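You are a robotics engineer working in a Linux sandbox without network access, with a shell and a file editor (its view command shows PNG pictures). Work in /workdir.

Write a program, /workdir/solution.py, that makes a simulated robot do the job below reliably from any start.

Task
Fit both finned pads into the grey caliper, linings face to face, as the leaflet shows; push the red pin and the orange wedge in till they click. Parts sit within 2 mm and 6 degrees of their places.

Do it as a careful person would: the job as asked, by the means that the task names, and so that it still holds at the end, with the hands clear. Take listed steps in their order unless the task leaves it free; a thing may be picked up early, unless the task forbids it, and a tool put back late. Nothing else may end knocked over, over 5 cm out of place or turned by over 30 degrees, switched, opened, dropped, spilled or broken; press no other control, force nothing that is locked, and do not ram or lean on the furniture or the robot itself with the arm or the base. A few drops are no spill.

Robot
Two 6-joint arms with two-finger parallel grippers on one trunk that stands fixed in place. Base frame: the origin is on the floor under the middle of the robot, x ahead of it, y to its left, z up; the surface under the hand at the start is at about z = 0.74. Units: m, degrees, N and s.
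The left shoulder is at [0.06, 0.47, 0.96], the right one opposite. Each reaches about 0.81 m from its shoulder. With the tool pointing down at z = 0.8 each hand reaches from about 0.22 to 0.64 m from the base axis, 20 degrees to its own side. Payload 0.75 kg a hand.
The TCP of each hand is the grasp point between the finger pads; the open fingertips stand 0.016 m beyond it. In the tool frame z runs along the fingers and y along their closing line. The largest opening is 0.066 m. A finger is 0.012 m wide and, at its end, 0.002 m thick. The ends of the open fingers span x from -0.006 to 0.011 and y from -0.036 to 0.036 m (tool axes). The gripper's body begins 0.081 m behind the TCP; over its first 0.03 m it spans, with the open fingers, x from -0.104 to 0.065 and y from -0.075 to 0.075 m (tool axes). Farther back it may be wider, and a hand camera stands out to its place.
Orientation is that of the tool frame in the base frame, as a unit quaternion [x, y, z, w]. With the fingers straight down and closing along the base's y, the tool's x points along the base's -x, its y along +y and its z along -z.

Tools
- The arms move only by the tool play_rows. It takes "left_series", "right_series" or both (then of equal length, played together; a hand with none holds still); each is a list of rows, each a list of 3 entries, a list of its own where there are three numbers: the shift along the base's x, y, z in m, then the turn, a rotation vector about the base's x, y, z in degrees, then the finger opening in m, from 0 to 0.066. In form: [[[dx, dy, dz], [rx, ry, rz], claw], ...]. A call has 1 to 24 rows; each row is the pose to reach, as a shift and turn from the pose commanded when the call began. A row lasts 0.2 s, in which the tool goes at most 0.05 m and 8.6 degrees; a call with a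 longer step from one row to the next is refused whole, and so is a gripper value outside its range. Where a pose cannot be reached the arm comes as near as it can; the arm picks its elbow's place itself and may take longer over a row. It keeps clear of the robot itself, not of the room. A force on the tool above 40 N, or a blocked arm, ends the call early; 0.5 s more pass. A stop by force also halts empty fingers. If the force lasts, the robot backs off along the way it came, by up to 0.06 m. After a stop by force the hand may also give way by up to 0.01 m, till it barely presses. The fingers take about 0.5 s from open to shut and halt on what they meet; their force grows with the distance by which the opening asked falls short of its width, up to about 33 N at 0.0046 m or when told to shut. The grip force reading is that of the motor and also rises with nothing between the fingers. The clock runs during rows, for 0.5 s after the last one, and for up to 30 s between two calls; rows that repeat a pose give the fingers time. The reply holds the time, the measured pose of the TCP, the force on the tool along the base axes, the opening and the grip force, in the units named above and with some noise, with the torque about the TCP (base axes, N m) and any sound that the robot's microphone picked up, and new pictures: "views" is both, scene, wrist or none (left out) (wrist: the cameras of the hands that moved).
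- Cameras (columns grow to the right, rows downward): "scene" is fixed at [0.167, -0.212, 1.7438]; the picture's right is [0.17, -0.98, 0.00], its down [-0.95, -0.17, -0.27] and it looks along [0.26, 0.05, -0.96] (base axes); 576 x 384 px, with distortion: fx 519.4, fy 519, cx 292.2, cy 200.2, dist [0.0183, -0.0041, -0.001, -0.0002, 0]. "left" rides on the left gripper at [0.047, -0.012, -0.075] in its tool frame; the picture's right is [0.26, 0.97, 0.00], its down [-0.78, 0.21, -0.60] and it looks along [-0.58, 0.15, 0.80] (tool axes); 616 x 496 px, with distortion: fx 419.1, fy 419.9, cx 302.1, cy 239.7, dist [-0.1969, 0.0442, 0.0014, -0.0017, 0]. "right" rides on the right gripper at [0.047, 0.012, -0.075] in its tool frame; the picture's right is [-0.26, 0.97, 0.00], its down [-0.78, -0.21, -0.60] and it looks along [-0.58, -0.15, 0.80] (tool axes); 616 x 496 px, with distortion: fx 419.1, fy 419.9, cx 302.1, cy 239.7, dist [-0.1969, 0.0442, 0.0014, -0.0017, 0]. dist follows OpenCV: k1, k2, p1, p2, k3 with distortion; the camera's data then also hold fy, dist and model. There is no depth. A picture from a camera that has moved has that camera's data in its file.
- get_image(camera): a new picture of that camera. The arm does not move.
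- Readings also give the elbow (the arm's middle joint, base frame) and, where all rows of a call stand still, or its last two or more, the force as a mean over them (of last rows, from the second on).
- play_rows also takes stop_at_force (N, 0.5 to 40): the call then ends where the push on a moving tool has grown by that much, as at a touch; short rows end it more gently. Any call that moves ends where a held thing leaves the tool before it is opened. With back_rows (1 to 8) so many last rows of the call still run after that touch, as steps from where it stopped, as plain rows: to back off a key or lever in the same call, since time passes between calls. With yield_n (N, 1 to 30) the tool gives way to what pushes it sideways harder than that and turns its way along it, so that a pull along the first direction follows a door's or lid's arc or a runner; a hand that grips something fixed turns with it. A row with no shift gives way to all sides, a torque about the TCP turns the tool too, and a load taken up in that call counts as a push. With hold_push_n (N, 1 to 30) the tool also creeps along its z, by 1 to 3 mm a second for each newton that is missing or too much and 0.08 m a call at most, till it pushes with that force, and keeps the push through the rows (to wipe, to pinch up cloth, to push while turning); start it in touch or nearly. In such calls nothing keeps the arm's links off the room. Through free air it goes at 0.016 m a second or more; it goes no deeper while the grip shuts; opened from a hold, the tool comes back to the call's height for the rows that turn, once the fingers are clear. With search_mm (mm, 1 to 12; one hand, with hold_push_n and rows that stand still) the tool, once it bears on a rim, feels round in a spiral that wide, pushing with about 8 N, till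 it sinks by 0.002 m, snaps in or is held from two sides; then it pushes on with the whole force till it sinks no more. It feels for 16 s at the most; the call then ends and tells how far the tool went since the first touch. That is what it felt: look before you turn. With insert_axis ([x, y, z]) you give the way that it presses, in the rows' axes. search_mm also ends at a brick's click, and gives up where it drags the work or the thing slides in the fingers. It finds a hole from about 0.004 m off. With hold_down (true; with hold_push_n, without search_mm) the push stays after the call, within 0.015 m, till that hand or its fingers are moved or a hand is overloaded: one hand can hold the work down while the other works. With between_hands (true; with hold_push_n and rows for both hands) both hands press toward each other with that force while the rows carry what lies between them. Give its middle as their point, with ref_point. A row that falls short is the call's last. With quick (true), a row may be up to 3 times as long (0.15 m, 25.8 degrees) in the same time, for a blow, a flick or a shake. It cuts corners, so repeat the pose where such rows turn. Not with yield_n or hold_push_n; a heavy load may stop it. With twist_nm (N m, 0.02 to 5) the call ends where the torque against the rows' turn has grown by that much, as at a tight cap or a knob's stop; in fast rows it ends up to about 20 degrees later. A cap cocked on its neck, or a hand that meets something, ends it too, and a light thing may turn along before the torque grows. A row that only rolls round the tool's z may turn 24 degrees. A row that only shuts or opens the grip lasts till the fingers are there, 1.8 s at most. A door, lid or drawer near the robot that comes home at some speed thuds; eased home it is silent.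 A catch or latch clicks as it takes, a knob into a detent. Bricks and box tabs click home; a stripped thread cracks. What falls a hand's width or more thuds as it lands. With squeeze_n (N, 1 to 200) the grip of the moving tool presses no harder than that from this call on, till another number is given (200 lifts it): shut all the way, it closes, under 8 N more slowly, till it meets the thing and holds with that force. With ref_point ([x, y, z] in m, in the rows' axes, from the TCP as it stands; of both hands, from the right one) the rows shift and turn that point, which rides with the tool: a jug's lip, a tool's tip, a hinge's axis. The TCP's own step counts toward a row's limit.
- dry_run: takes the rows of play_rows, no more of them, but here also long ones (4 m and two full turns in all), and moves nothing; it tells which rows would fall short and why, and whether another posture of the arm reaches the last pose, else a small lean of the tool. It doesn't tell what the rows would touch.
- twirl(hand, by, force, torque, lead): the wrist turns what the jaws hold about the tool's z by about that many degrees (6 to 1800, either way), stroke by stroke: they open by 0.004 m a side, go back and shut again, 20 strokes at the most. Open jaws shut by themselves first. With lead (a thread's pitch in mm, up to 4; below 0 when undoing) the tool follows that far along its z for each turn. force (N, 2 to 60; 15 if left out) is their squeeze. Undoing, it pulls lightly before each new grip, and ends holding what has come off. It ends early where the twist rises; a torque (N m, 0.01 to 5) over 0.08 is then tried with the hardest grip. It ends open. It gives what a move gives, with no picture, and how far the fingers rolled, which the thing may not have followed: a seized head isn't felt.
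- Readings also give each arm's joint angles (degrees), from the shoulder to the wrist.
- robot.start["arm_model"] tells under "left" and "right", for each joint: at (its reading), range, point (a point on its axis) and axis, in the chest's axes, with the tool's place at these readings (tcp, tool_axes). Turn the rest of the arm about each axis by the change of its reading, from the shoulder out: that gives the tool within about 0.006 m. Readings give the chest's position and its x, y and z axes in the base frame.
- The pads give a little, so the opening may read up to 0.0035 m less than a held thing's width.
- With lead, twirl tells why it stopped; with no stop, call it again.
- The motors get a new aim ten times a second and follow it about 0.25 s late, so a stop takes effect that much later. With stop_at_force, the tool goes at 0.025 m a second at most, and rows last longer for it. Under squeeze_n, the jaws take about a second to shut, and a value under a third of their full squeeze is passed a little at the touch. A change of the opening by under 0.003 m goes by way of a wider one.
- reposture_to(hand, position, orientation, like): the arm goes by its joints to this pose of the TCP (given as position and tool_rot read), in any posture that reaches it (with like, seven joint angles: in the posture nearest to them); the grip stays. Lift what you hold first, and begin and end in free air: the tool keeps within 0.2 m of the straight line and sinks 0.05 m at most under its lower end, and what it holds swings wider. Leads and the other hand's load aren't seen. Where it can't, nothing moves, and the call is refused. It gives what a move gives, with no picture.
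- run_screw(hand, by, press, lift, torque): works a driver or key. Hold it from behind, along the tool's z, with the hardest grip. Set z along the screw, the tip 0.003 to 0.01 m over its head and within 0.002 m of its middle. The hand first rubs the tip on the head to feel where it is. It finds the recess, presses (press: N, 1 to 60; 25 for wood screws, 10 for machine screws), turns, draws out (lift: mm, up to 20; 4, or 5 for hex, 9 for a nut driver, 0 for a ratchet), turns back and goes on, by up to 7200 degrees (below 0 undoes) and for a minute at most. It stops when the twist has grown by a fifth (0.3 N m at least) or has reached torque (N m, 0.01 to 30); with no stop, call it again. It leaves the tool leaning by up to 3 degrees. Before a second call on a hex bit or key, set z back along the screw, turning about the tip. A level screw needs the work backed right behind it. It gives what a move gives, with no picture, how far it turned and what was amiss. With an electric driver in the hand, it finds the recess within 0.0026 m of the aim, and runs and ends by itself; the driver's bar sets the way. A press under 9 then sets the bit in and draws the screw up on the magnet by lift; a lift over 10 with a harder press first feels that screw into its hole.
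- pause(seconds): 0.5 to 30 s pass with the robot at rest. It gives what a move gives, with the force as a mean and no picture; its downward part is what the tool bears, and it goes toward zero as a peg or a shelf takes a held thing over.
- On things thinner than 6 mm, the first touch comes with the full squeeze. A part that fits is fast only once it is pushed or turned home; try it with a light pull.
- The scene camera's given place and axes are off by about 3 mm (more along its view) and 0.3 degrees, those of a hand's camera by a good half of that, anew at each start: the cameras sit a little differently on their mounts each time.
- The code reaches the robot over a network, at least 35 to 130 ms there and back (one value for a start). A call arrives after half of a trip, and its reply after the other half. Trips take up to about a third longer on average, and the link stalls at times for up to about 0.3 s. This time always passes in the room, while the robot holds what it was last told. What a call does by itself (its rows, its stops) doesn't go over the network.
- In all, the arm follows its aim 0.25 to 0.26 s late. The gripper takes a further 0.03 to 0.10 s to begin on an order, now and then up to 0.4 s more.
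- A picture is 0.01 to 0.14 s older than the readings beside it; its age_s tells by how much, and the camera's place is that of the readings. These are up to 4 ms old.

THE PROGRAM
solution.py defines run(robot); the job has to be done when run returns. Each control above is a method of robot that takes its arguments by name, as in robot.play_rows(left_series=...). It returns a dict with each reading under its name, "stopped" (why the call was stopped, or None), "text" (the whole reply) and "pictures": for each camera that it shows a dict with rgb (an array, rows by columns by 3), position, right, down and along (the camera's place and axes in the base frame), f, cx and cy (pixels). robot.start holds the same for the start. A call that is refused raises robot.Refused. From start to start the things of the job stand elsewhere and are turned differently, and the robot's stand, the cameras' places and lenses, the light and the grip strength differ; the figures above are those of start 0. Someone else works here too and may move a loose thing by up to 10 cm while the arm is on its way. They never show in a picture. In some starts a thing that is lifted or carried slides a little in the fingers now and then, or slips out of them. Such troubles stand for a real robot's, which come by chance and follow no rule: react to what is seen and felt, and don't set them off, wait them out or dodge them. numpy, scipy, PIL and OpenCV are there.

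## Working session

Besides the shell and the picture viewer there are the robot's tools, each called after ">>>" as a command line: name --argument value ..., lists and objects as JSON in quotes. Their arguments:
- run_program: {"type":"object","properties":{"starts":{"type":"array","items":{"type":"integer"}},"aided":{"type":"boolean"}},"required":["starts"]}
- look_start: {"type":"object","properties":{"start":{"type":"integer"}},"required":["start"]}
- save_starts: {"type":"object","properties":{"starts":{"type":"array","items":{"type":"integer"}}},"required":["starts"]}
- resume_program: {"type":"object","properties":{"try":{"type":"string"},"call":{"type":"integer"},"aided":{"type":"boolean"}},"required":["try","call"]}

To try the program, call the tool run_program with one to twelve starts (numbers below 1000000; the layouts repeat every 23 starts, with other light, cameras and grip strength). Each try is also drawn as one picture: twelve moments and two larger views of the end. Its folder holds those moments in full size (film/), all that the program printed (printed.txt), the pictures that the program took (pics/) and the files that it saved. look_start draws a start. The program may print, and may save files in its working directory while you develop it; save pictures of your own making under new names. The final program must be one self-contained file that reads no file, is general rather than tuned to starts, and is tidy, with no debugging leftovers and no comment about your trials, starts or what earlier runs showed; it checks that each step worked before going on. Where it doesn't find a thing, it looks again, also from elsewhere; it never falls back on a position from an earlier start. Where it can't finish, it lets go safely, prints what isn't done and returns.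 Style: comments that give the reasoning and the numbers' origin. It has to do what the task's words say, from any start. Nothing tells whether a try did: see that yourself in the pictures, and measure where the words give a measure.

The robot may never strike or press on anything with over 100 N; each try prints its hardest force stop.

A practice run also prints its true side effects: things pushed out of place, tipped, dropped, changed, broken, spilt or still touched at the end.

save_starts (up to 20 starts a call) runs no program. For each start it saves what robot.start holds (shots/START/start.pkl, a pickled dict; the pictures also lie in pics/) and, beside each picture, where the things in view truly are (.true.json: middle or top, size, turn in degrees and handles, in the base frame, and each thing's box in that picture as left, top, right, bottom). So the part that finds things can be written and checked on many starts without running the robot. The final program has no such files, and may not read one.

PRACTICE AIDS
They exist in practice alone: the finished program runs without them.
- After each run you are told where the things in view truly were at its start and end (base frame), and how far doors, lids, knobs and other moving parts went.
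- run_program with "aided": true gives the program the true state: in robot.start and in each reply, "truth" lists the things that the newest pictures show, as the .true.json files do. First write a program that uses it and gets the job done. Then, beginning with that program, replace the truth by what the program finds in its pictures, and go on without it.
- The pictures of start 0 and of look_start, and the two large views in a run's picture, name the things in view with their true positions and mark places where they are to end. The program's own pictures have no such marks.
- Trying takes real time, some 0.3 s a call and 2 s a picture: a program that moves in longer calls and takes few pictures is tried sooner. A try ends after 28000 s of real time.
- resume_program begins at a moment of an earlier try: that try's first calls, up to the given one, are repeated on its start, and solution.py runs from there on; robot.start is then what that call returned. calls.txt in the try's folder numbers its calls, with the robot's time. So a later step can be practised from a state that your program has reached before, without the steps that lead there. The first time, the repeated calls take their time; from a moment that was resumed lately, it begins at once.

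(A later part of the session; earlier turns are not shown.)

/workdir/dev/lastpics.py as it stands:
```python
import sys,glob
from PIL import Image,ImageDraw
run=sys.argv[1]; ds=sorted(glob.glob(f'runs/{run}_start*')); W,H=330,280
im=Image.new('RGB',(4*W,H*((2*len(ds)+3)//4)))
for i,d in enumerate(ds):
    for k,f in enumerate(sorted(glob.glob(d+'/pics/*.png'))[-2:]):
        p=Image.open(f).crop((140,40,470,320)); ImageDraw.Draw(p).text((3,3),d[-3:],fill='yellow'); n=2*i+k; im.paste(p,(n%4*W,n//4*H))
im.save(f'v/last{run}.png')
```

View /workdir/v/last051.png

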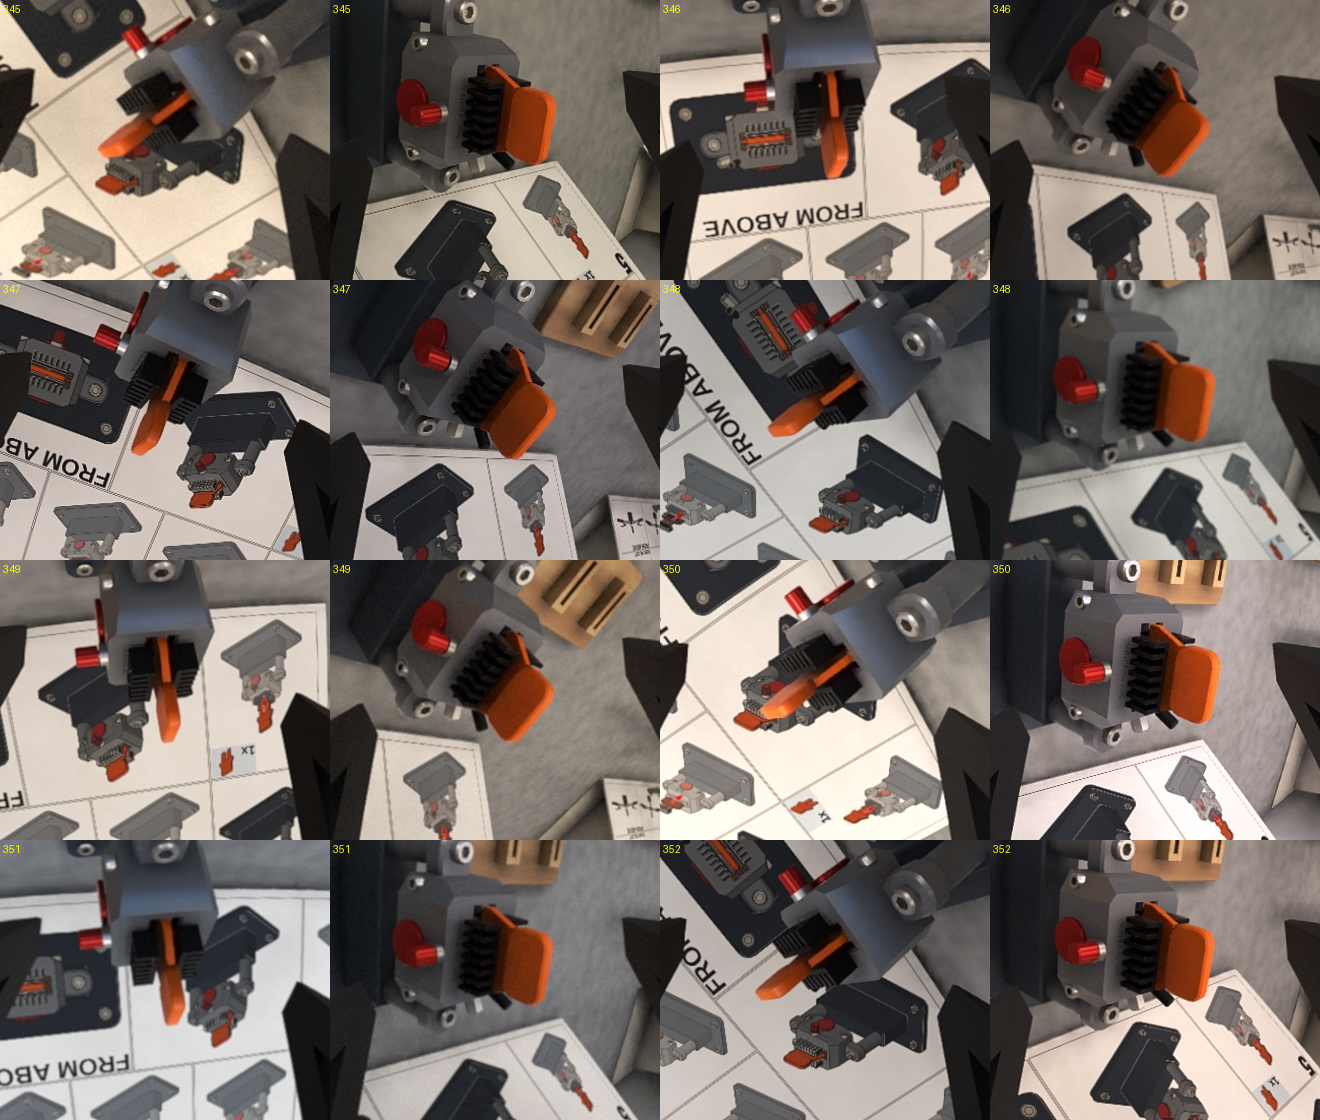

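View /workdir/v/p346.png

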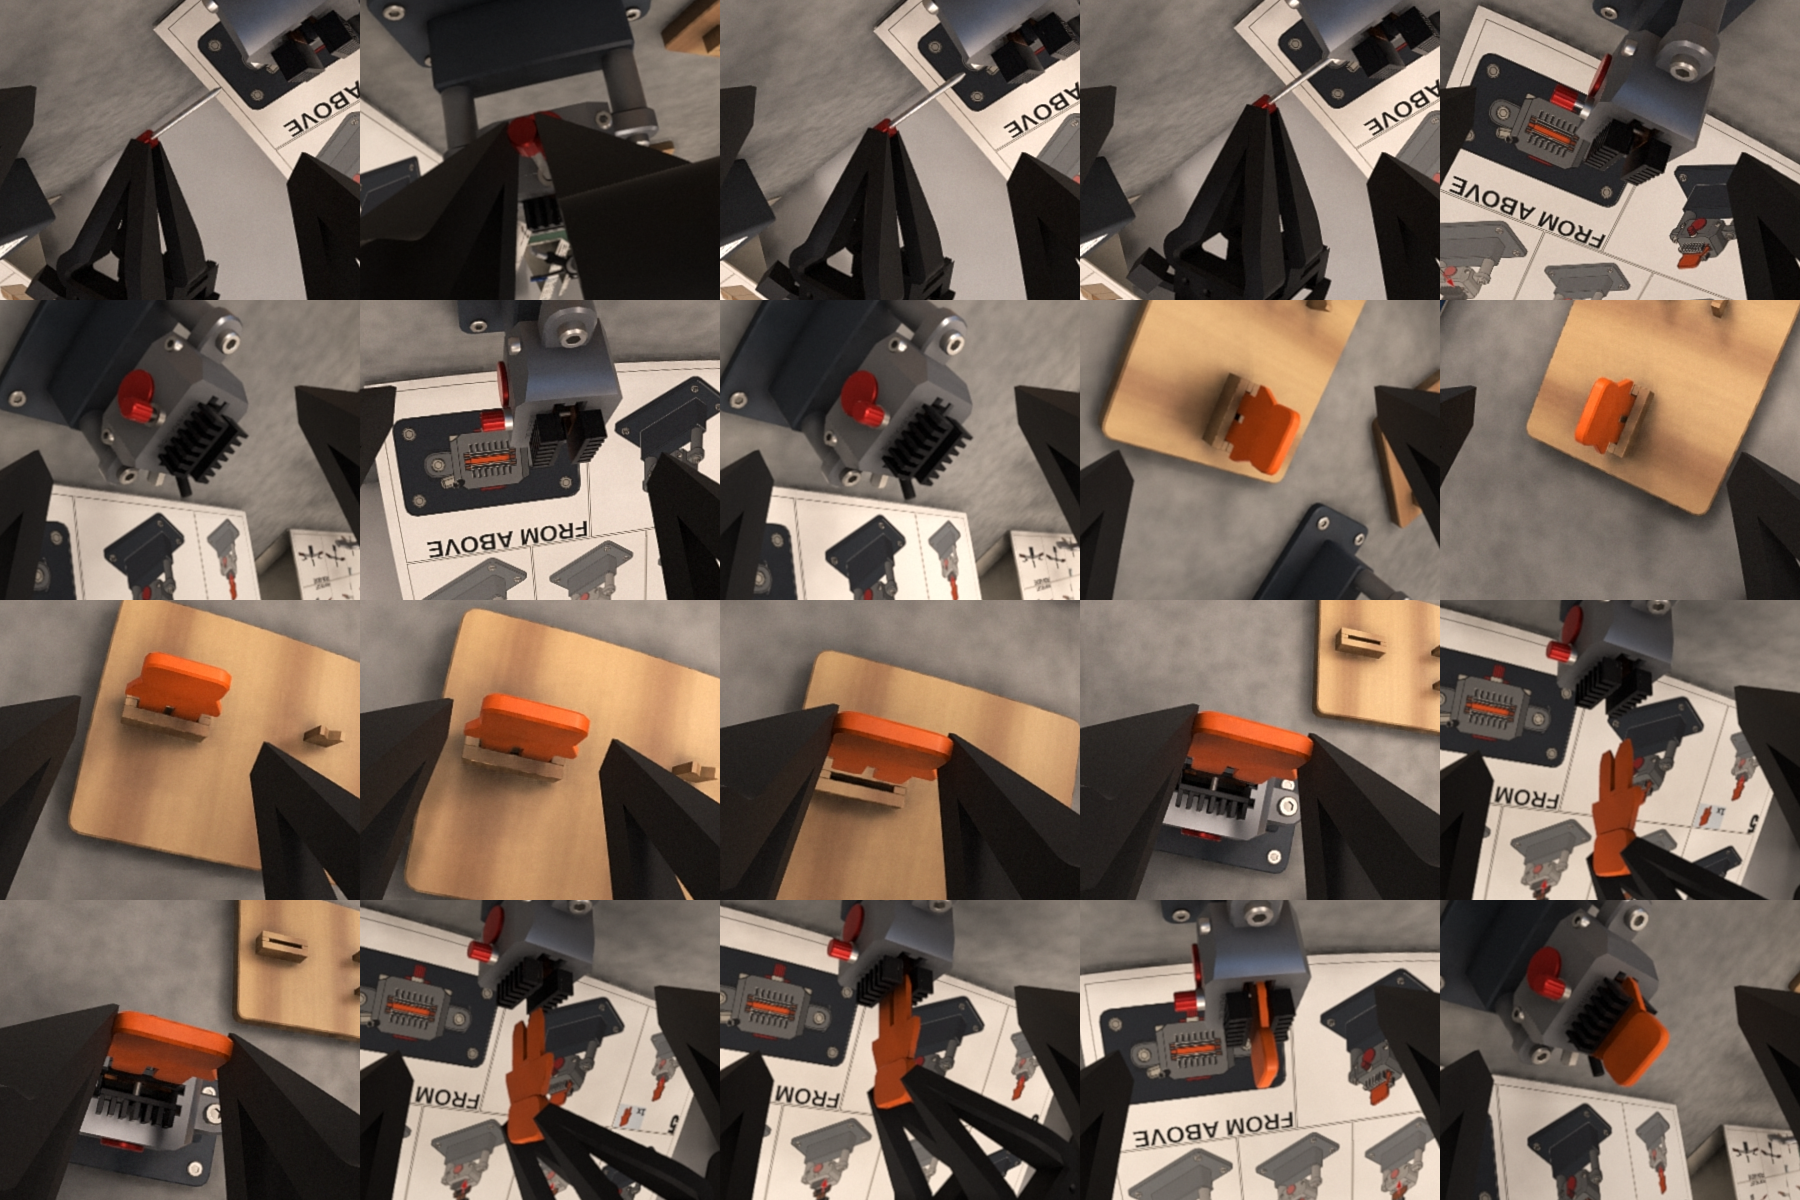

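>>> run_program --starts '[353,354,355,356,357,358,359,360]'

```text
start 353: the program ran to its end; ended at 614 s after 278 calls; force stops 0; side effects: none; picture: runs/052_start353/film.png
truly, at the start (base frame, m): finned pad middle [0.459, -0.057, 0.743], turned -39.0 degrees; finned pad middle [0.489, 0.159, 0.743], turned 89.0 degrees; pad pin middle [0.307, -0.1, 0.766], turned 3.0 degrees; transport wedge middle [0.374, -0.118, 0.779], turned -101.0 degrees; pad board middle [0.4, 0.165, 0.752], turned -90.0 degrees; pin board middle [0.34, -0.11, 0.754], turned -101.0 degrees; chain box middle [0.325, -0.28, 0.754], turned -2.0 degrees; address label middle [0.49, -0.34, 0.815], turned -90.0 degrees; cleat box middle [0.31, -0.36, 0.753], turned 3.0 degrees; label feeder middle [0.516, -0.34, 0.777], turned -90.0 degrees; bar end stopper middle [0.35, 0.392, 0.768], turned -90.0 degrees; brake leaflet middle [0.672, 0.023, 0.873], turned -93.0 degrees; sealant bottle middle [0.285, -0.435, 0.777], turned -90.0 degrees; rim tape roll middle [0.37, -0.435, 0.753], turned -90.0 degrees
truly, at the end (base frame, m): finned pad middle [0.45, 0.037, 0.835], turned 90.0 degrees; finned pad middle [0.45, 0.023, 0.834], turned -90.0 degrees; pad pin middle [0.45, 0.023, 0.836], turned 179.0 degrees; transport wedge middle [0.45, 0.03, 0.847], turned -90.0 degrees; bar end stopper middle [0.35, 0.392, 0.768], turned -90.0 degrees; sealant bottle middle [0.285, -0.435, 0.777], turned -90.0 degrees; cleat box middle [0.31, -0.36, 0.753], turned 3.0 degrees; chain box middle [0.325, -0.28, 0.754], turned -2.0 degrees; lock collar middle [0.35, 0.453, 0.772], turned 2.0 degrees; address label middle [0.49, -0.34, 0.815], turned -90.0 degrees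; rim tape roll middle [0.37, -0.435, 0.753], turned -90.0 degrees; right grip rest middle [0.35, 0.51, 0.756], turned -90.0 degrees; label feeder middle [0.516, -0.34, 0.777], turned -90.0 degrees; flanged grip middle [0.35, 0.547, 0.772], turned -3.0 degrees; pad board middle [0.4, 0.165, 0.752], turned -90.0 degrees; pin board middle [0.338, -0.11, 0.754], turned -100.0 degrees
truly, parts that move: shipping carton left bottom flap turns from 90 (shut) to 0 (open) degrees: 0 at the start, 0 to 0 on the way, 0 at the end; shipping carton left wall turns from 90 (shut) to 0 (open) degrees: 2 at the start, 2 to 2 on the way, 2 at the end; shipping carton front bottom flap turns from 90 (shut) to 0 (open) degrees: 0 at the start, 0 to 0 on the way, 0 at the end; shipping carton left top flap turns from 90 (shut) to 0 (open) degrees: 0 at the start, 0 to 0 on the way, 0 at the end
Both pads, the pin and the wedge are fitted.

start 354: the program ran to its end; ended at 742 s after 297 calls; force stops 0; side effects: none; picture: runs/052_start354/film.png
truly, at the start (base frame, m): finned pad middle [0.304, 0.25, 0.75], turned -53.0 degrees; finned pad middle [0.433, 0.015, 0.743], turned -64.0 degrees; pad pin middle [0.339, -0.063, 0.766], turned -10.0 degrees; transport wedge middle [0.401, -0.095, 0.779], turned -114.0 degrees; pin board middle [0.369, -0.08, 0.754], turned -114.0 degrees; pad board middle [0.336, 0.206, 0.752], turned -125.0 degrees; chain box middle [0.325, -0.23, 0.754], turned -2.0 degrees; address label middle [0.49, -0.29, 0.815], turned -90.0 degrees; cleat box middle [0.31, -0.31, 0.753], turned 3.0 degrees; label feeder middle [0.516, -0.29, 0.777], turned -90.0 degrees; sealant bottle middle [0.285, -0.385, 0.777], turned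 -90.0 degrees
truly, at the end (base frame, m): finned pad middle [0.45, 0.073, 0.834], turned -90.0 degrees; finned pad middle [0.45, 0.087, 0.834], turned 90.0 degrees; pad pin middle [0.45, 0.073, 0.837], turned 0.0 degrees; transport wedge middle [0.45, 0.08, 0.847], turned -90.0 degrees; sealant bottle middle [0.285, -0.385, 0.777], turned -90.0 degrees; cleat box middle [0.31, -0.31, 0.753], turned 3.0 degrees; rim tape roll middle [0.37, -0.385, 0.753], turned -90.0 degrees; address label middle [0.49, -0.29, 0.815], turned -90.0 degrees; chain box middle [0.325, -0.23, 0.754], turned -2.0 degrees; pad board middle [0.338, 0.204, 0.752], turned -125.0 degrees; label feeder middle [0.516, -0.29, 0.777], turned -90.0 degrees; shipping carton left bottom flap middle [0.328, -0.535, 0.748], turned to 0.0 degrees (shut 90.0, open 0.0); shipping carton left wall middle [0.415, -0.535, 0.748], turned to 2.0 degrees (shut 90.0, open 0.0); shipping carton front bottom flap middle [0.324, -0.565, 0.742], turned to 0.0 degrees (shut 90.0, open 0.0); shipping carton middle [0.415, -0.565, 0.742], turned -90.0 degrees; pin board middle [0.369, -0.08, 0.754], turned -113.0 degrees
truly, parts that move: shipping carton left bottom flap turns from 90 (shut) to 0 (open) degrees: 0 at the start, 0 to 0 on the way, 0 at the end; shipping carton left wall turns from 90 (shut) to 0 (open) degrees: 2 at the start, 2 to 2 on the way, 2 at the end; shipping carton left top flap turns from 90 (shut) to 0 (open) degrees: 0 at the start, 0 to 0 on the way, 0 at the end; shipping carton front top flap turns from 90 (shut) to 0 (open) degrees: 0 at the start, 0 to 0 on the way, 0 at the end; shipping carton front bottom flap turns from 90 (shut) to 0 (open) degrees: 0 at the start, 0 to 0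 on the way, 0 at the end
Trouble: stopped in row 11 (left hand): the held thing left the tool.
Trouble: the left hand does not hold the pad.
Both pads, the pin and the wedge are fitted.

start 355: the program ran to its end; ended at 678 s after 272 calls; force stops 0; side effects: none; picture: runs/052_start355/film.png
truly, at the start (base frame, m): finned pad middle [0.481, -0.063, 0.743], turned -94.0 degrees; finned pad middle [0.401, -0.057, 0.743], turned 150.0 degrees; pad pin middle [0.315, -0.19, 0.766], turned 19.0 degrees; transport wedge middle [0.385, -0.187, 0.779], turned -84.0 degrees; pad board middle [0.45, 0.015, 0.752], turned -90.0 degrees; address label middle [0.54, -0.49, 0.815], turned -90.0 degrees; chain box middle [0.375, -0.43, 0.754], turned -2.0 degrees; label feeder middle [0.566, -0.49, 0.777], turned -90.0 degrees; bar end stopper middle [0.4, 0.242, 0.768], turned -90.0 degrees; cleat box middle [0.36, -0.51, 0.753], turned 3.0 degrees; pin board middle [0.351, -0.19, 0.754], turned -84.0 degrees; sealant bottle middle [0.335, -0.585, 0.777], turned -90.0 degrees; rim tape roll middle [0.42, -0.585, 0.753], turned -90.0 degrees; lock collar middle [0.4, 0.303, 0.772], turned 2.0 degrees; brake leaflet middle [0.705, -0.122, 0.873], turned -97.0 degrees; right grip rest middle [0.4, 0.36, 0.756], turned -90.0 degrees
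truly, at the end (base frame, m): finned pad middle [0.5, -0.113, 0.835], turned 90.0 degrees; finned pad middle [0.5, -0.127, 0.834], turned -90.0 degrees; pad pin middle [0.5, -0.128, 0.837], turned -1.0 degrees; transport wedge middle [0.5, -0.12, 0.847], turned 91.0 degrees; flanged grip middle [0.4, 0.397, 0.772], turned -3.0 degrees; lock collar middle [0.4, 0.303, 0.772], turned 2.0 degrees; bar end stopper middle [0.4, 0.242, 0.768], turned -90.0 degrees; right grip rest middle [0.4, 0.36, 0.756], turned -90.0 degrees; chain box middle [0.375, -0.43, 0.754], turned -2.0 degrees; pin board middle [0.351, -0.19, 0.754], turned -84.0 degrees; cleat box middle [0.36, -0.51, 0.753], turned 3.0 degrees; address label middle [0.54, -0.49, 0.815], turned -90.0 degrees; sealant bottle middle [0.335, -0.585, 0.777], turned -90.0 degrees; rim tape roll middle [0.42, -0.585, 0.753], turned -90.0 degrees; label feeder middle [0.566, -0.49, 0.777], turned -90.0 degrees
Both pads, the pin and the wedge are fitted.

start 356: the program ran to its end; ended at 573 s after 236 calls; force stops 0; side effects: none; picture: runs/052_start356/film.png
truly, at the start (base frame, m): finned pad middle [0.476, 0.31, 0.743], turned -99.0 degrees; finned pad middle [0.315, -0.007, 0.743], turned -90.0 degrees; pad pin middle [0.389, -0.032, 0.766], turned 15.0 degrees; transport wedge middle [0.459, -0.035, 0.779], turned -89.0 degrees; pin board middle [0.424, -0.035, 0.754], turned -89.0 degrees; chain box middle [0.375, -0.23, 0.754], turned -2.0 degrees; pad board middle [0.45, 0.215, 0.752], turned -90.0 degrees; cleat box middle [0.36, -0.31, 0.753], turned 3.0 degrees; address label middle [0.54, -0.29, 0.815], turned -90.0 degrees; bar end stopper middle [0.4, 0.442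, 0.768], turned -90.0 degrees; sealant bottle middle [0.335, -0.385, 0.777], turned -90.0 degrees; label feeder middle [0.566, -0.29, 0.777], turned -90.0 degrees; lock collar middle [0.4, 0.503, 0.772], turned 2.0 degrees; rim tape roll middle [0.42, -0.385, 0.753], turned -90.0 degrees; brake leaflet middle [0.726, 0.11, 0.873], turned -91.0 degrees; right grip rest middle [0.4, 0.56, 0.756], turned -90.0 degrees
truly, at the end (base frame, m): finned pad middle [0.5, 0.073, 0.834], turned -90.0 degrees; finned pad middle [0.5, 0.087, 0.834], turned 89.0 degrees; pad pin middle [0.5, 0.073, 0.836], turned 0.0 degrees; transport wedge middle [0.5, 0.08, 0.847], turned -91.0 degrees; sealant bottle middle [0.335, -0.385, 0.777], turned -90.0 degrees; cleat box middle [0.36, -0.31, 0.753], turned 3.0 degrees; bar end stopper middle [0.4, 0.442, 0.768], turned -90.0 degrees; chain box middle [0.375, -0.23, 0.754], turned -2.0 degrees; rim tape roll middle [0.42, -0.385, 0.753], turned -90.0 degrees; address label middle [0.54, -0.29, 0.815], turned -90.0 degrees; pad board middle [0.45, 0.215, 0.752], turned -90.0 degrees; shipping carton left bottom flap middle [0.378, -0.535, 0.748], turned to 0.0 degrees (shut 90.0, open 0.0); right grip rest middle [0.4, 0.56, 0.756], turned -90.0 degrees; label feeder middle [0.566, -0.29, 0.777], turned -90.0 degrees; shipping carton front bottom flap middle [0.374, -0.565, 0.742], turned to 0.0 degrees (shut 90.0, open 0.0); shipping carton left wall middle [0.465, -0.535, 0.748], turned to 2.0 degrees (shut 90.0, open 0.0)
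truly, parts that move: shipping carton left bottom flap turns from 90 (shut) to 0 (open) degrees: 0 at the start, 0 to 0 on the way, 0 at the end; shipping carton front bottom flap turns from 90 (shut) to 0 (open) degrees: 0 at the start, 0 to 0 on the way, 0 at the end; shipping carton left wall turns from 90 (shut) to 0 (open) degrees: 2 at the start, 2 to 2 on the way, 2 at the end; shipping carton left top flap turns from 90 (shut) to 0 (open) degrees: 0 at the start, 0 to 0 on the way, 0 at the end; shipping carton front top flap turns from 90 (shut) to 0 (open) degrees: 0 at the start, 0 to 0 on the way, 0 at the end
Both pads, the pin and the wedge are fitted.

start 357: the program ran to its end; ended at 592 s after 254 calls; force stops 0; side effects: none; picture: runs/052_start357/film.png
truly, at the start (base frame, m): finned pad middle [0.336, 0.207, 0.749], turned -22.0 degrees; finned pad middle [0.466, 0.155, 0.743], turned -96.0 degrees; pad pin middle [0.31, -0.186, 0.766], turned 38.0 degrees; transport wedge middle [0.376, -0.161, 0.779], turned -66.0 degrees; pad board middle [0.38, 0.155, 0.752], turned -88.0 degrees; bar end stopper middle [0.35, 0.342, 0.768], turned -90.0 degrees; pin board middle [0.343, -0.175, 0.754], turned -66.0 degrees; brake leaflet middle [0.649, 0.085, 0.873], turned -84.0 degrees; lock collar middle [0.35, 0.403, 0.772], turned 2.0 degrees; chain box middle [0.325, -0.33, 0.754], turned -2.0 degrees; right grip rest middle [0.35, 0.46, 0.756], turned -90.0 degrees; cleat box middle [0.31, -0.41, 0.753], turned 3.0 degrees; address label middle [0.49, -0.39, 0.815], turned -90.0 degrees; flanged grip middle [0.35, 0.497, 0.772], turned -3.0 degrees
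truly, at the end (base frame, m): finned pad middle [0.45, -0.013, 0.835], turned 90.0 degrees; finned pad middle [0.45, -0.027, 0.834], turned -90.0 degrees; pad pin middle [0.45, -0.027, 0.837], turned -179.0 degrees; transport wedge middle [0.45, -0.02, 0.847], turned 91.0 degrees; chain box middle [0.325, -0.33, 0.754], turned -2.0 degrees; cleat box middle [0.31, -0.41, 0.753], turned 3.0 degrees; address label middle [0.49, -0.39, 0.815], turned -90.0 degrees; sealant bottle middle [0.285, -0.485, 0.777], turned -90.0 degrees; rim tape roll middle [0.37, -0.485, 0.753], turned -90.0 degrees; pin board middle [0.342, -0.175, 0.754], turned -66.0 degrees; label feeder middle [0.516, -0.39, 0.777], turned -90.0 degrees; pad board middle [0.38, 0.155, 0.752], turned -88.0 degrees; shipping carton left bottom flap middle [0.328, -0.635, 0.748], turned to 0.0 degrees (shut 90.0, open 0.0); shipping carton left wall middle [0.415, -0.635, 0.748], turned to 2.0 degrees (shut 90.0, open 0.0); shipping carton front bottom flap middle [0.324, -0.665, 0.742], turned to 0.0 degrees (shut 90.0, open 0.0); shipping carton middle [0.415, -0.665, 0.742], turned -90.0 degrees
truly, parts that move: shipping carton left bottom flap turns from 90 (shut) to 0 (open) degrees: 0 at the start, 0 to 0 on the way, 0 at the end; shipping carton left wall turns from 90 (shut) to 0 (open) degrees: 2 at the start, 2 to 2 on the way, 2 at the end; shipping carton left top flap turns from 90 (shut) to 0 (open) degrees: 0 at the start, 0 to 0 on the way, 0 at the end; shipping carton front bottom flap turns from 90 (shut) to 0 (open) degrees: 0 at the start, 0 to 0 on the way, 0 at the end
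Both pads, the pin and the wedge are fitted.

start 358: the program ran to its end; ended at 632 s after 271 calls; force stops 0; side effects: none; picture: runs/052_start358/film.png
truly, at the start (base frame, m): finned pad middle [0.432, 0.297, 0.743], turned -6.0 degrees; finned pad middle [0.341, 0.127, 0.743], turned -61.0 degrees; pad pin middle [0.366, -0.053, 0.766], turned -20.0 degrees; transport wedge middle [0.422, -0.095, 0.779], turned -124.0 degrees; pin board middle [0.393, -0.075, 0.754], turned -124.0 degrees; chain box middle [0.375, -0.23, 0.754], turned -2.0 degrees; pad board middle [0.45, 0.215, 0.752], turned -90.0 degrees; cleat box middle [0.36, -0.31, 0.753], turned 3.0 degrees; address label middle [0.54, -0.29, 0.815], turned -90.0 degrees; bar end stopper middle [0.4, 0.442, 0.768], turned -90.0 degrees; label feeder middle [0.566, -0.29, 0.777], turned -90.0 degrees; sealant bottle middle [0.335, -0.385, 0.777], turned -90.0 degrees; lock collar middle [0.4, 0.503, 0.772], turned 2.0 degrees; rim tape roll middle [0.42, -0.385, 0.753], turned -90.0 degrees; brake leaflet middle [0.712, 0.051, 0.873], turned -89.0 degrees
truly, at the end (base frame, m): finned pad middle [0.5, 0.087, 0.834], turned 90.0 degrees; finned pad middle [0.5, 0.073, 0.834], turned -90.0 degrees; pad pin middle [0.5, 0.073, 0.837], turned 0.0 degrees; transport wedge middle [0.5, 0.08, 0.847], turned -91.0 degrees; sealant bottle middle [0.335, -0.385, 0.777], turned -90.0 degrees; cleat box middle [0.36, -0.31, 0.753], turned 3.0 degrees; rim tape roll middle [0.42, -0.385, 0.753], turned -90.0 degrees; chain box middle [0.375, -0.23, 0.754], turned -2.0 degrees; address label middle [0.54, -0.29, 0.815], turned -90.0 degrees; pad board middle [0.45,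 0.215, 0.752], turned -90.0 degrees; shipping carton left bottom flap middle [0.378, -0.535, 0.748], turned to 0.0 degrees (shut 90.0, open 0.0); shipping carton front bottom flap middle [0.374, -0.565, 0.742], turned to 0.0 degrees (shut 90.0, open 0.0); right grip rest middle [0.4, 0.56, 0.756], turned -90.0 degrees; label feeder middle [0.566, -0.29, 0.777], turned -90.0 degrees; shipping carton left wall middle [0.465, -0.535, 0.748], turned to 2.0 degrees (shut 90.0, open 0.0); pin board middle [0.395, -0.076, 0.754], turned -124.0 degrees
truly, parts that move: shipping carton left bottom flap turns from 90 (shut) to 0 (open) degrees: 0 at the start, 0 to 0 on the way, 0 at the end; shipping carton front bottom flap turns from 90 (shut) to 0 (open) degrees: 0 at the start, 0 to 0 on the way, 0 at the end; shipping carton left wall turns from 90 (shut) to 0 (open) degrees: 2 at the start, 2 to 2 on the way, 2 at the end
Both pads, the pin and the wedge are fitted.

start 359: the program ran to its end; ended at 629 s after 275 calls; force stops 0; side effects: none; picture: runs/052_start359/film.png
truly, at the start (base frame, m): finned pad middle [0.342, 0.21, 0.743], turned 81.0 degrees; finned pad middle [0.319, -0.014, 0.743], turned 46.0 degrees; pad pin middle [0.338, -0.168, 0.766], turned 17.0 degrees; transport wedge middle [0.408, -0.169, 0.779], turned -87.0 degrees; pin board middle [0.373, -0.17, 0.754], turned -87.0 degrees; chain box middle [0.325, -0.33, 0.754], turned -2.0 degrees; pad board middle [0.4, 0.115, 0.752], turned -90.0 degrees; address label middle [0.49, -0.39, 0.815], turned -90.0 degrees; cleat box middle [0.31, -0.41, 0.753], turned 3.0 degrees; bar end stopper middle [0.35, 0.342, 0.768], turned -90.0 degrees; label feeder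 middle [0.516, -0.39, 0.777], turned -90.0 degrees; brake leaflet middle [0.628, 0.031, 0.873], turned -83.0 degrees; sealant bottle middle [0.285, -0.485, 0.777], turned -90.0 degrees; lock collar middle [0.35, 0.404, 0.772], turned 2.0 degrees; rim tape roll middle [0.37, -0.485, 0.753], turned -90.0 degrees
truly, at the end (base frame, m): finned pad middle [0.45, -0.027, 0.834], turned -90.0 degrees; finned pad middle [0.45, -0.013, 0.834], turned 90.0 degrees; pad pin middle [0.45, -0.027, 0.837], turned 0.0 degrees; transport wedge middle [0.45, -0.02, 0.847], turned -90.0 degrees; bar end stopper middle [0.35, 0.342, 0.768], turned -90.0 degrees; lock collar middle [0.35, 0.404, 0.772], turned 2.0 degrees; chain box middle [0.325, -0.33, 0.754], turned -2.0 degrees; cleat box middle [0.31, -0.41, 0.753], turned 3.0 degrees; address label middle [0.49, -0.39, 0.815], turned -90.0 degrees; sealant bottle middle [0.285, -0.485, 0.777], turned -90.0 degrees; flanged grip middle [0.35, 0.497, 0.772], turned -3.0 degrees; right grip rest middle [0.35, 0.46, 0.756], turned -90.0 degrees; rim tape roll middle [0.37, -0.485, 0.753], turned -90.0 degrees; pin board middle [0.373, -0.17, 0.754], turned -87.0 degrees; label feeder middle [0.516, -0.39, 0.777], turned -90.0 degrees; pad board middle [0.4, 0.115, 0.752], turned -90.0 degrees
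truly, parts that move: shipping carton left bottom flap turns from 90 (shut) to 0 (open) degrees: 0 at the start, 0 to 0 on the way, 0 at the end; shipping carton left wall turns from 90 (shut) to 0 (open) degrees: 2 at the start, 2 to 2 on the way, 2 at the end
Both pads, the pin and the wedge are fitted.

start 360: the program ran to its end; ended at 732 s after 325 calls; force stops 0; side effects: none; picture: runs/052_start360/film.png
truly, at the start (base frame, m): finned pad middle [0.351, 0.014, 0.743], turned 43.0 degrees; finned pad middle [0.289, -0.149, 0.743], turned -174.0 degrees; pad pin middle [0.371, -0.125, 0.766], turned 12.0 degrees; transport wedge middle [0.441, -0.132, 0.779], turned -92.0 degrees; pad board middle [0.4, 0.115, 0.752], turned -90.0 degrees; bar end stopper middle [0.35, 0.342, 0.768], turned -90.0 degrees; pin board middle [0.406, -0.13, 0.754], turned -92.0 degrees; chain box middle [0.325, -0.33, 0.754], turned -2.0 degrees; brake leaflet middle [0.627, 0.036, 0.873], turned -87.0 degrees; address label middle [0.49, -0.39, 0.815], turned -90.0 degrees; lock collar middle [0.35, 0.403, 0.772], turned 2.0 degrees; cleat box middle [0.31, -0.41, 0.753], turned 3.0 degrees
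truly, at the end (base frame, m): finned pad middle [0.45, -0.013, 0.835], turned 90.0 degrees; finned pad middle [0.45, -0.027, 0.834], turned -90.0 degrees; pad pin middle [0.45, -0.028, 0.837], turned 0.0 degrees; transport wedge middle [0.45, -0.02, 0.847], turned -89.0 degrees; bar end stopper middle [0.35, 0.342, 0.768], turned -90.0 degrees; lock collar middle [0.35, 0.403, 0.772], turned 2.0 degrees; chain box middle [0.325, -0.33, 0.754], turned -2.0 degrees; cleat box middle [0.31, -0.41, 0.753], turned 3.0 degrees; address label middle [0.49, -0.39, 0.815], turned -90.0 degrees; sealant bottle middle [0.285, -0.485, 0.777], turned -90.0 degrees; flanged grip middle [0.35, 0.497, 0.772], turned -3.0 degrees; right grip rest middle [0.35, 0.46, 0.756], turned -90.0 degrees; rim tape roll middle [0.37, -0.485, 0.753], turned -90.0 degrees; label feeder middle [0.516, -0.39, 0.777], turned -90.0 degrees; pin board middle [0.406, -0.13, 0.754], turned -92.0 degrees; pad board middle [0.4, 0.115, 0.752], turned -90.0 degrees
truly, parts that move: shipping carton left bottom flap turns from 90 (shut) to 0 (open) degrees: 0 at the start, 0 to 0 on the way, 0 at the end; shipping carton left wall turns from 90 (shut) to 0 (open) degrees: 2 at the start, 2 to 2 on the way, 2 at the end; shipping carton front bottom flap turns from 90 (shut) to 0 (open) degrees: 0 at the start, 0 to 0 on the way, 0 at the end
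Both pads, the pin and the wedge are fitted.
```

```bash
cd /workdir && python3 dev/lastpics.py 052 && md5sum solution.py keep/solution_050.py runs/052_start360/solution.py runs/050_start361/solution.py && sed -n 1,40p solution.py && grep -n "print(" solution.py
```

```text
e74cf3b0940b44d44f1b9d794cc77037  solution.py
e74cf3b0940b44d44f1b9d794cc77037  keep/solution_050.py
e74cf3b0940b44d44f1b9d794cc77037  runs/052_start360/solution.py
e74cf3b0940b44d44f1b9d794cc77037  runs/050_start361/solution.py
"""Fits two finned brake pads into a caliper and secures them with the pin and the wedge.

The pockets leave about half a millimetre of play, while the arms' readings are off by several
millimetres and degrees. So everything goes by the hand cameras: edge models of the things are
fitted to the pictures, and one filter learns from each fit both where the thing is and how the
arm errs. One hand holds a part while the other watches it go in. A seat counts as filled only
when two more pictures show the part in it and, for pin and wedge, the catch has taken. After any
trouble the hands are freed, and the next step is chosen from what is then seen.
"""

import contextlib
import functools
import heapq
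import itertools
import re

import cv2
import numpy as np
from scipy.linalg import block_diag
from scipy.spatial import ConvexHull
from scipy.spatial.transform import Rotation

# ---------------------------------------------------------------- geometry
# Millimetres and degrees throughout; a pose is a 4 x 4 matrix.

BENCH = 740.0  # the height of the bench's top, as the robot's data give it
X, Y, Z = np.eye(3)


def norm(v):
    return float(np.linalg.norm(v))


def unit(v):
    v = np.asarray(v, float)
    return v / np.maximum(np.linalg.norm(v, axis=-1, keepdims=True), 1e-12)


def rx(a):
    c, s = np.cos(np.radians(a)), np.sin(np.radians(a))
1153:            print(f"Trouble: {trouble}.")
2041:    print(f"Not fitted: {', '.join(missing)}." if missing else "Both pads, the pin and the wedge are fitted.")
```

View /workdir/v/last052.png

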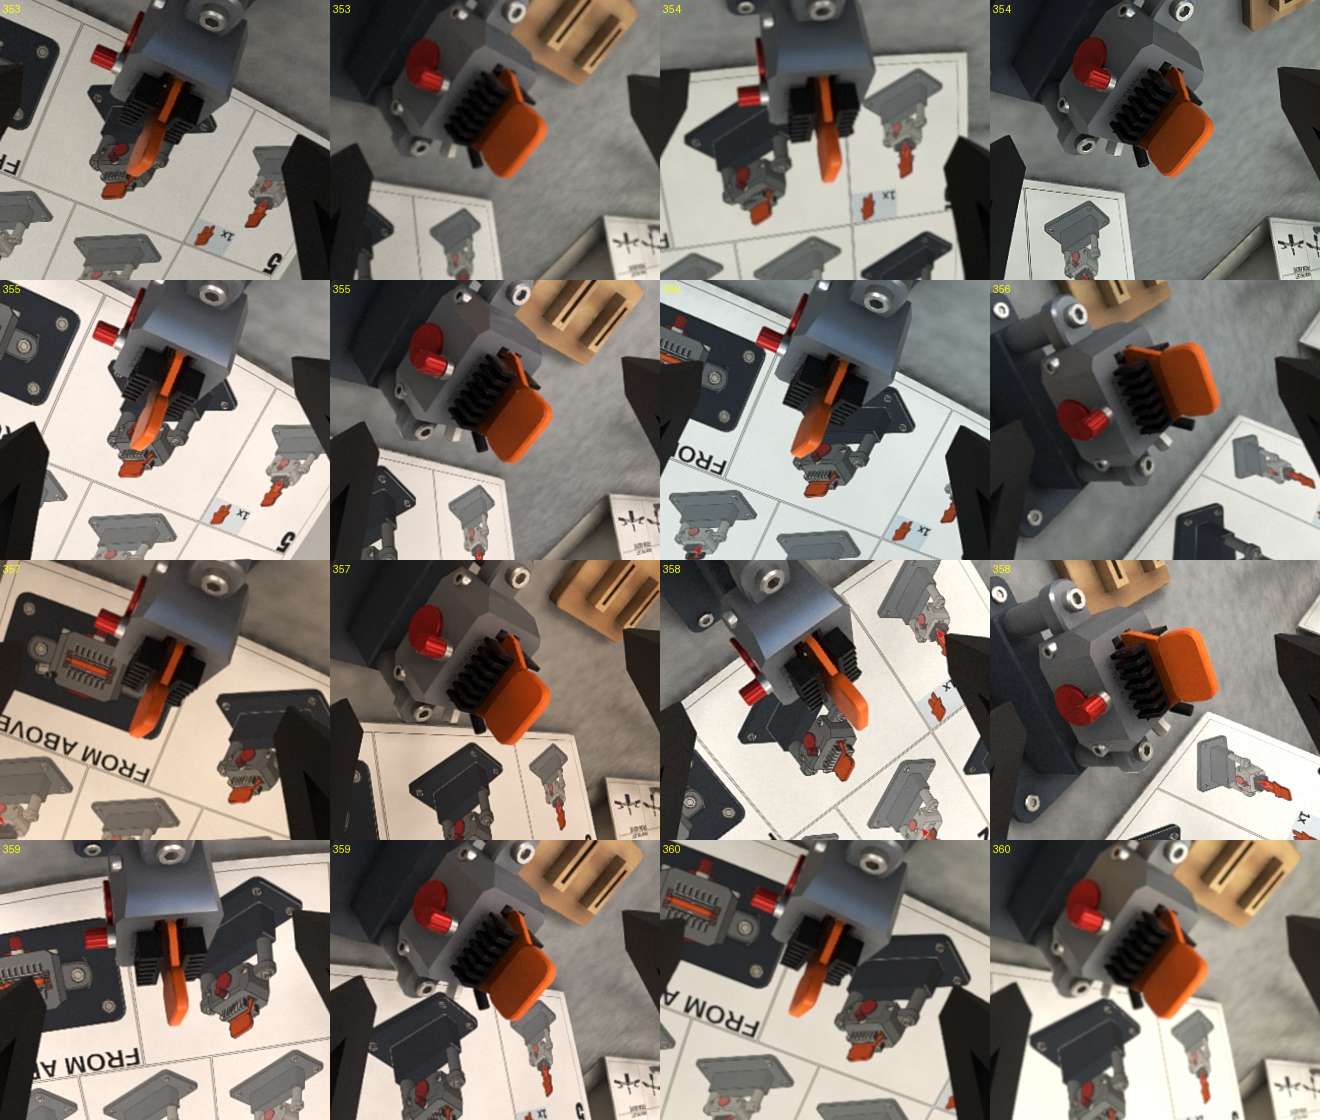

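View /workdir/runs/052_start354/film.png

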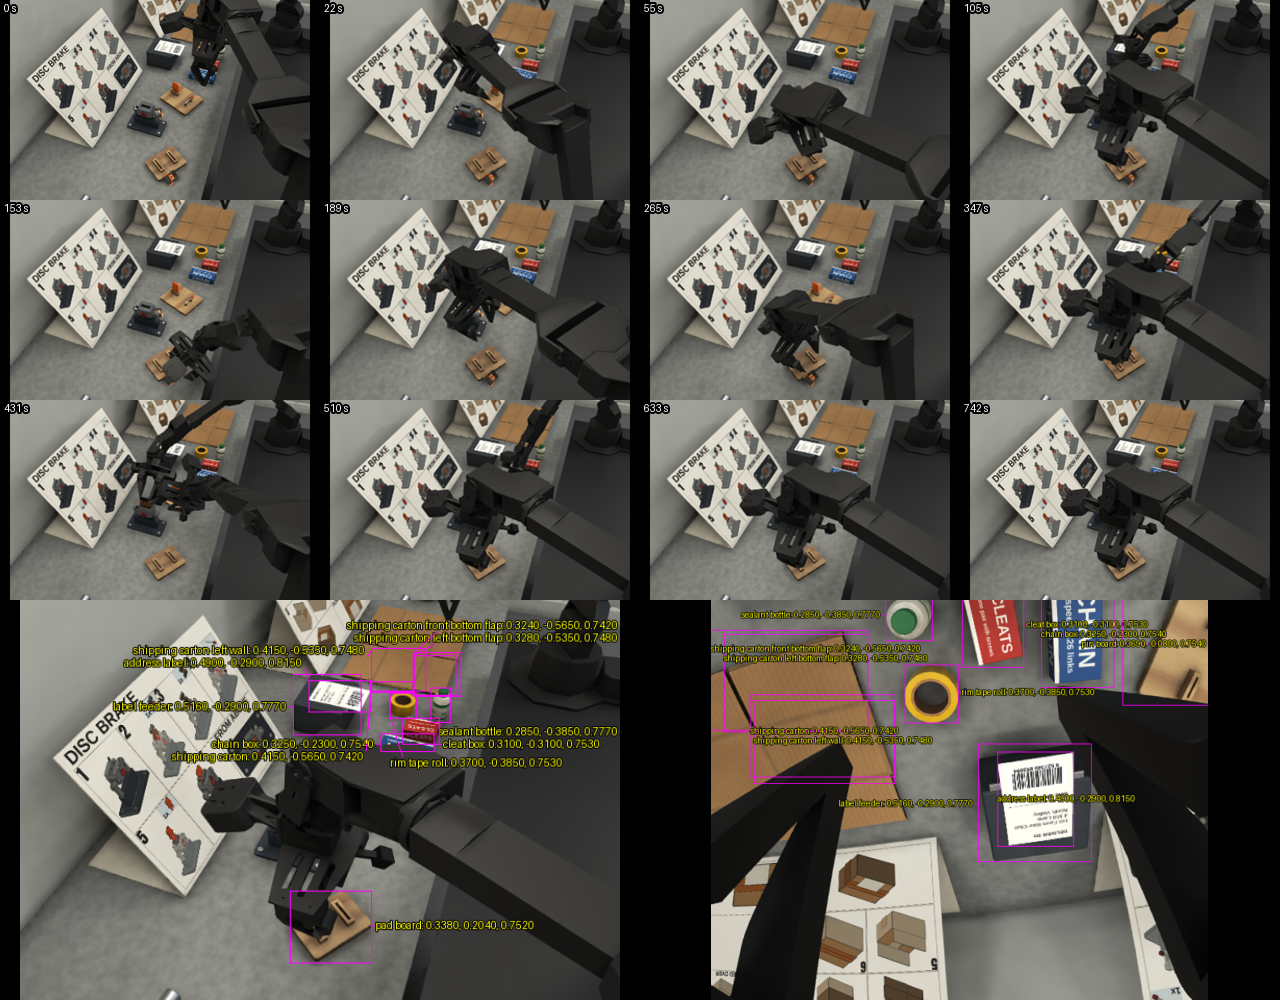

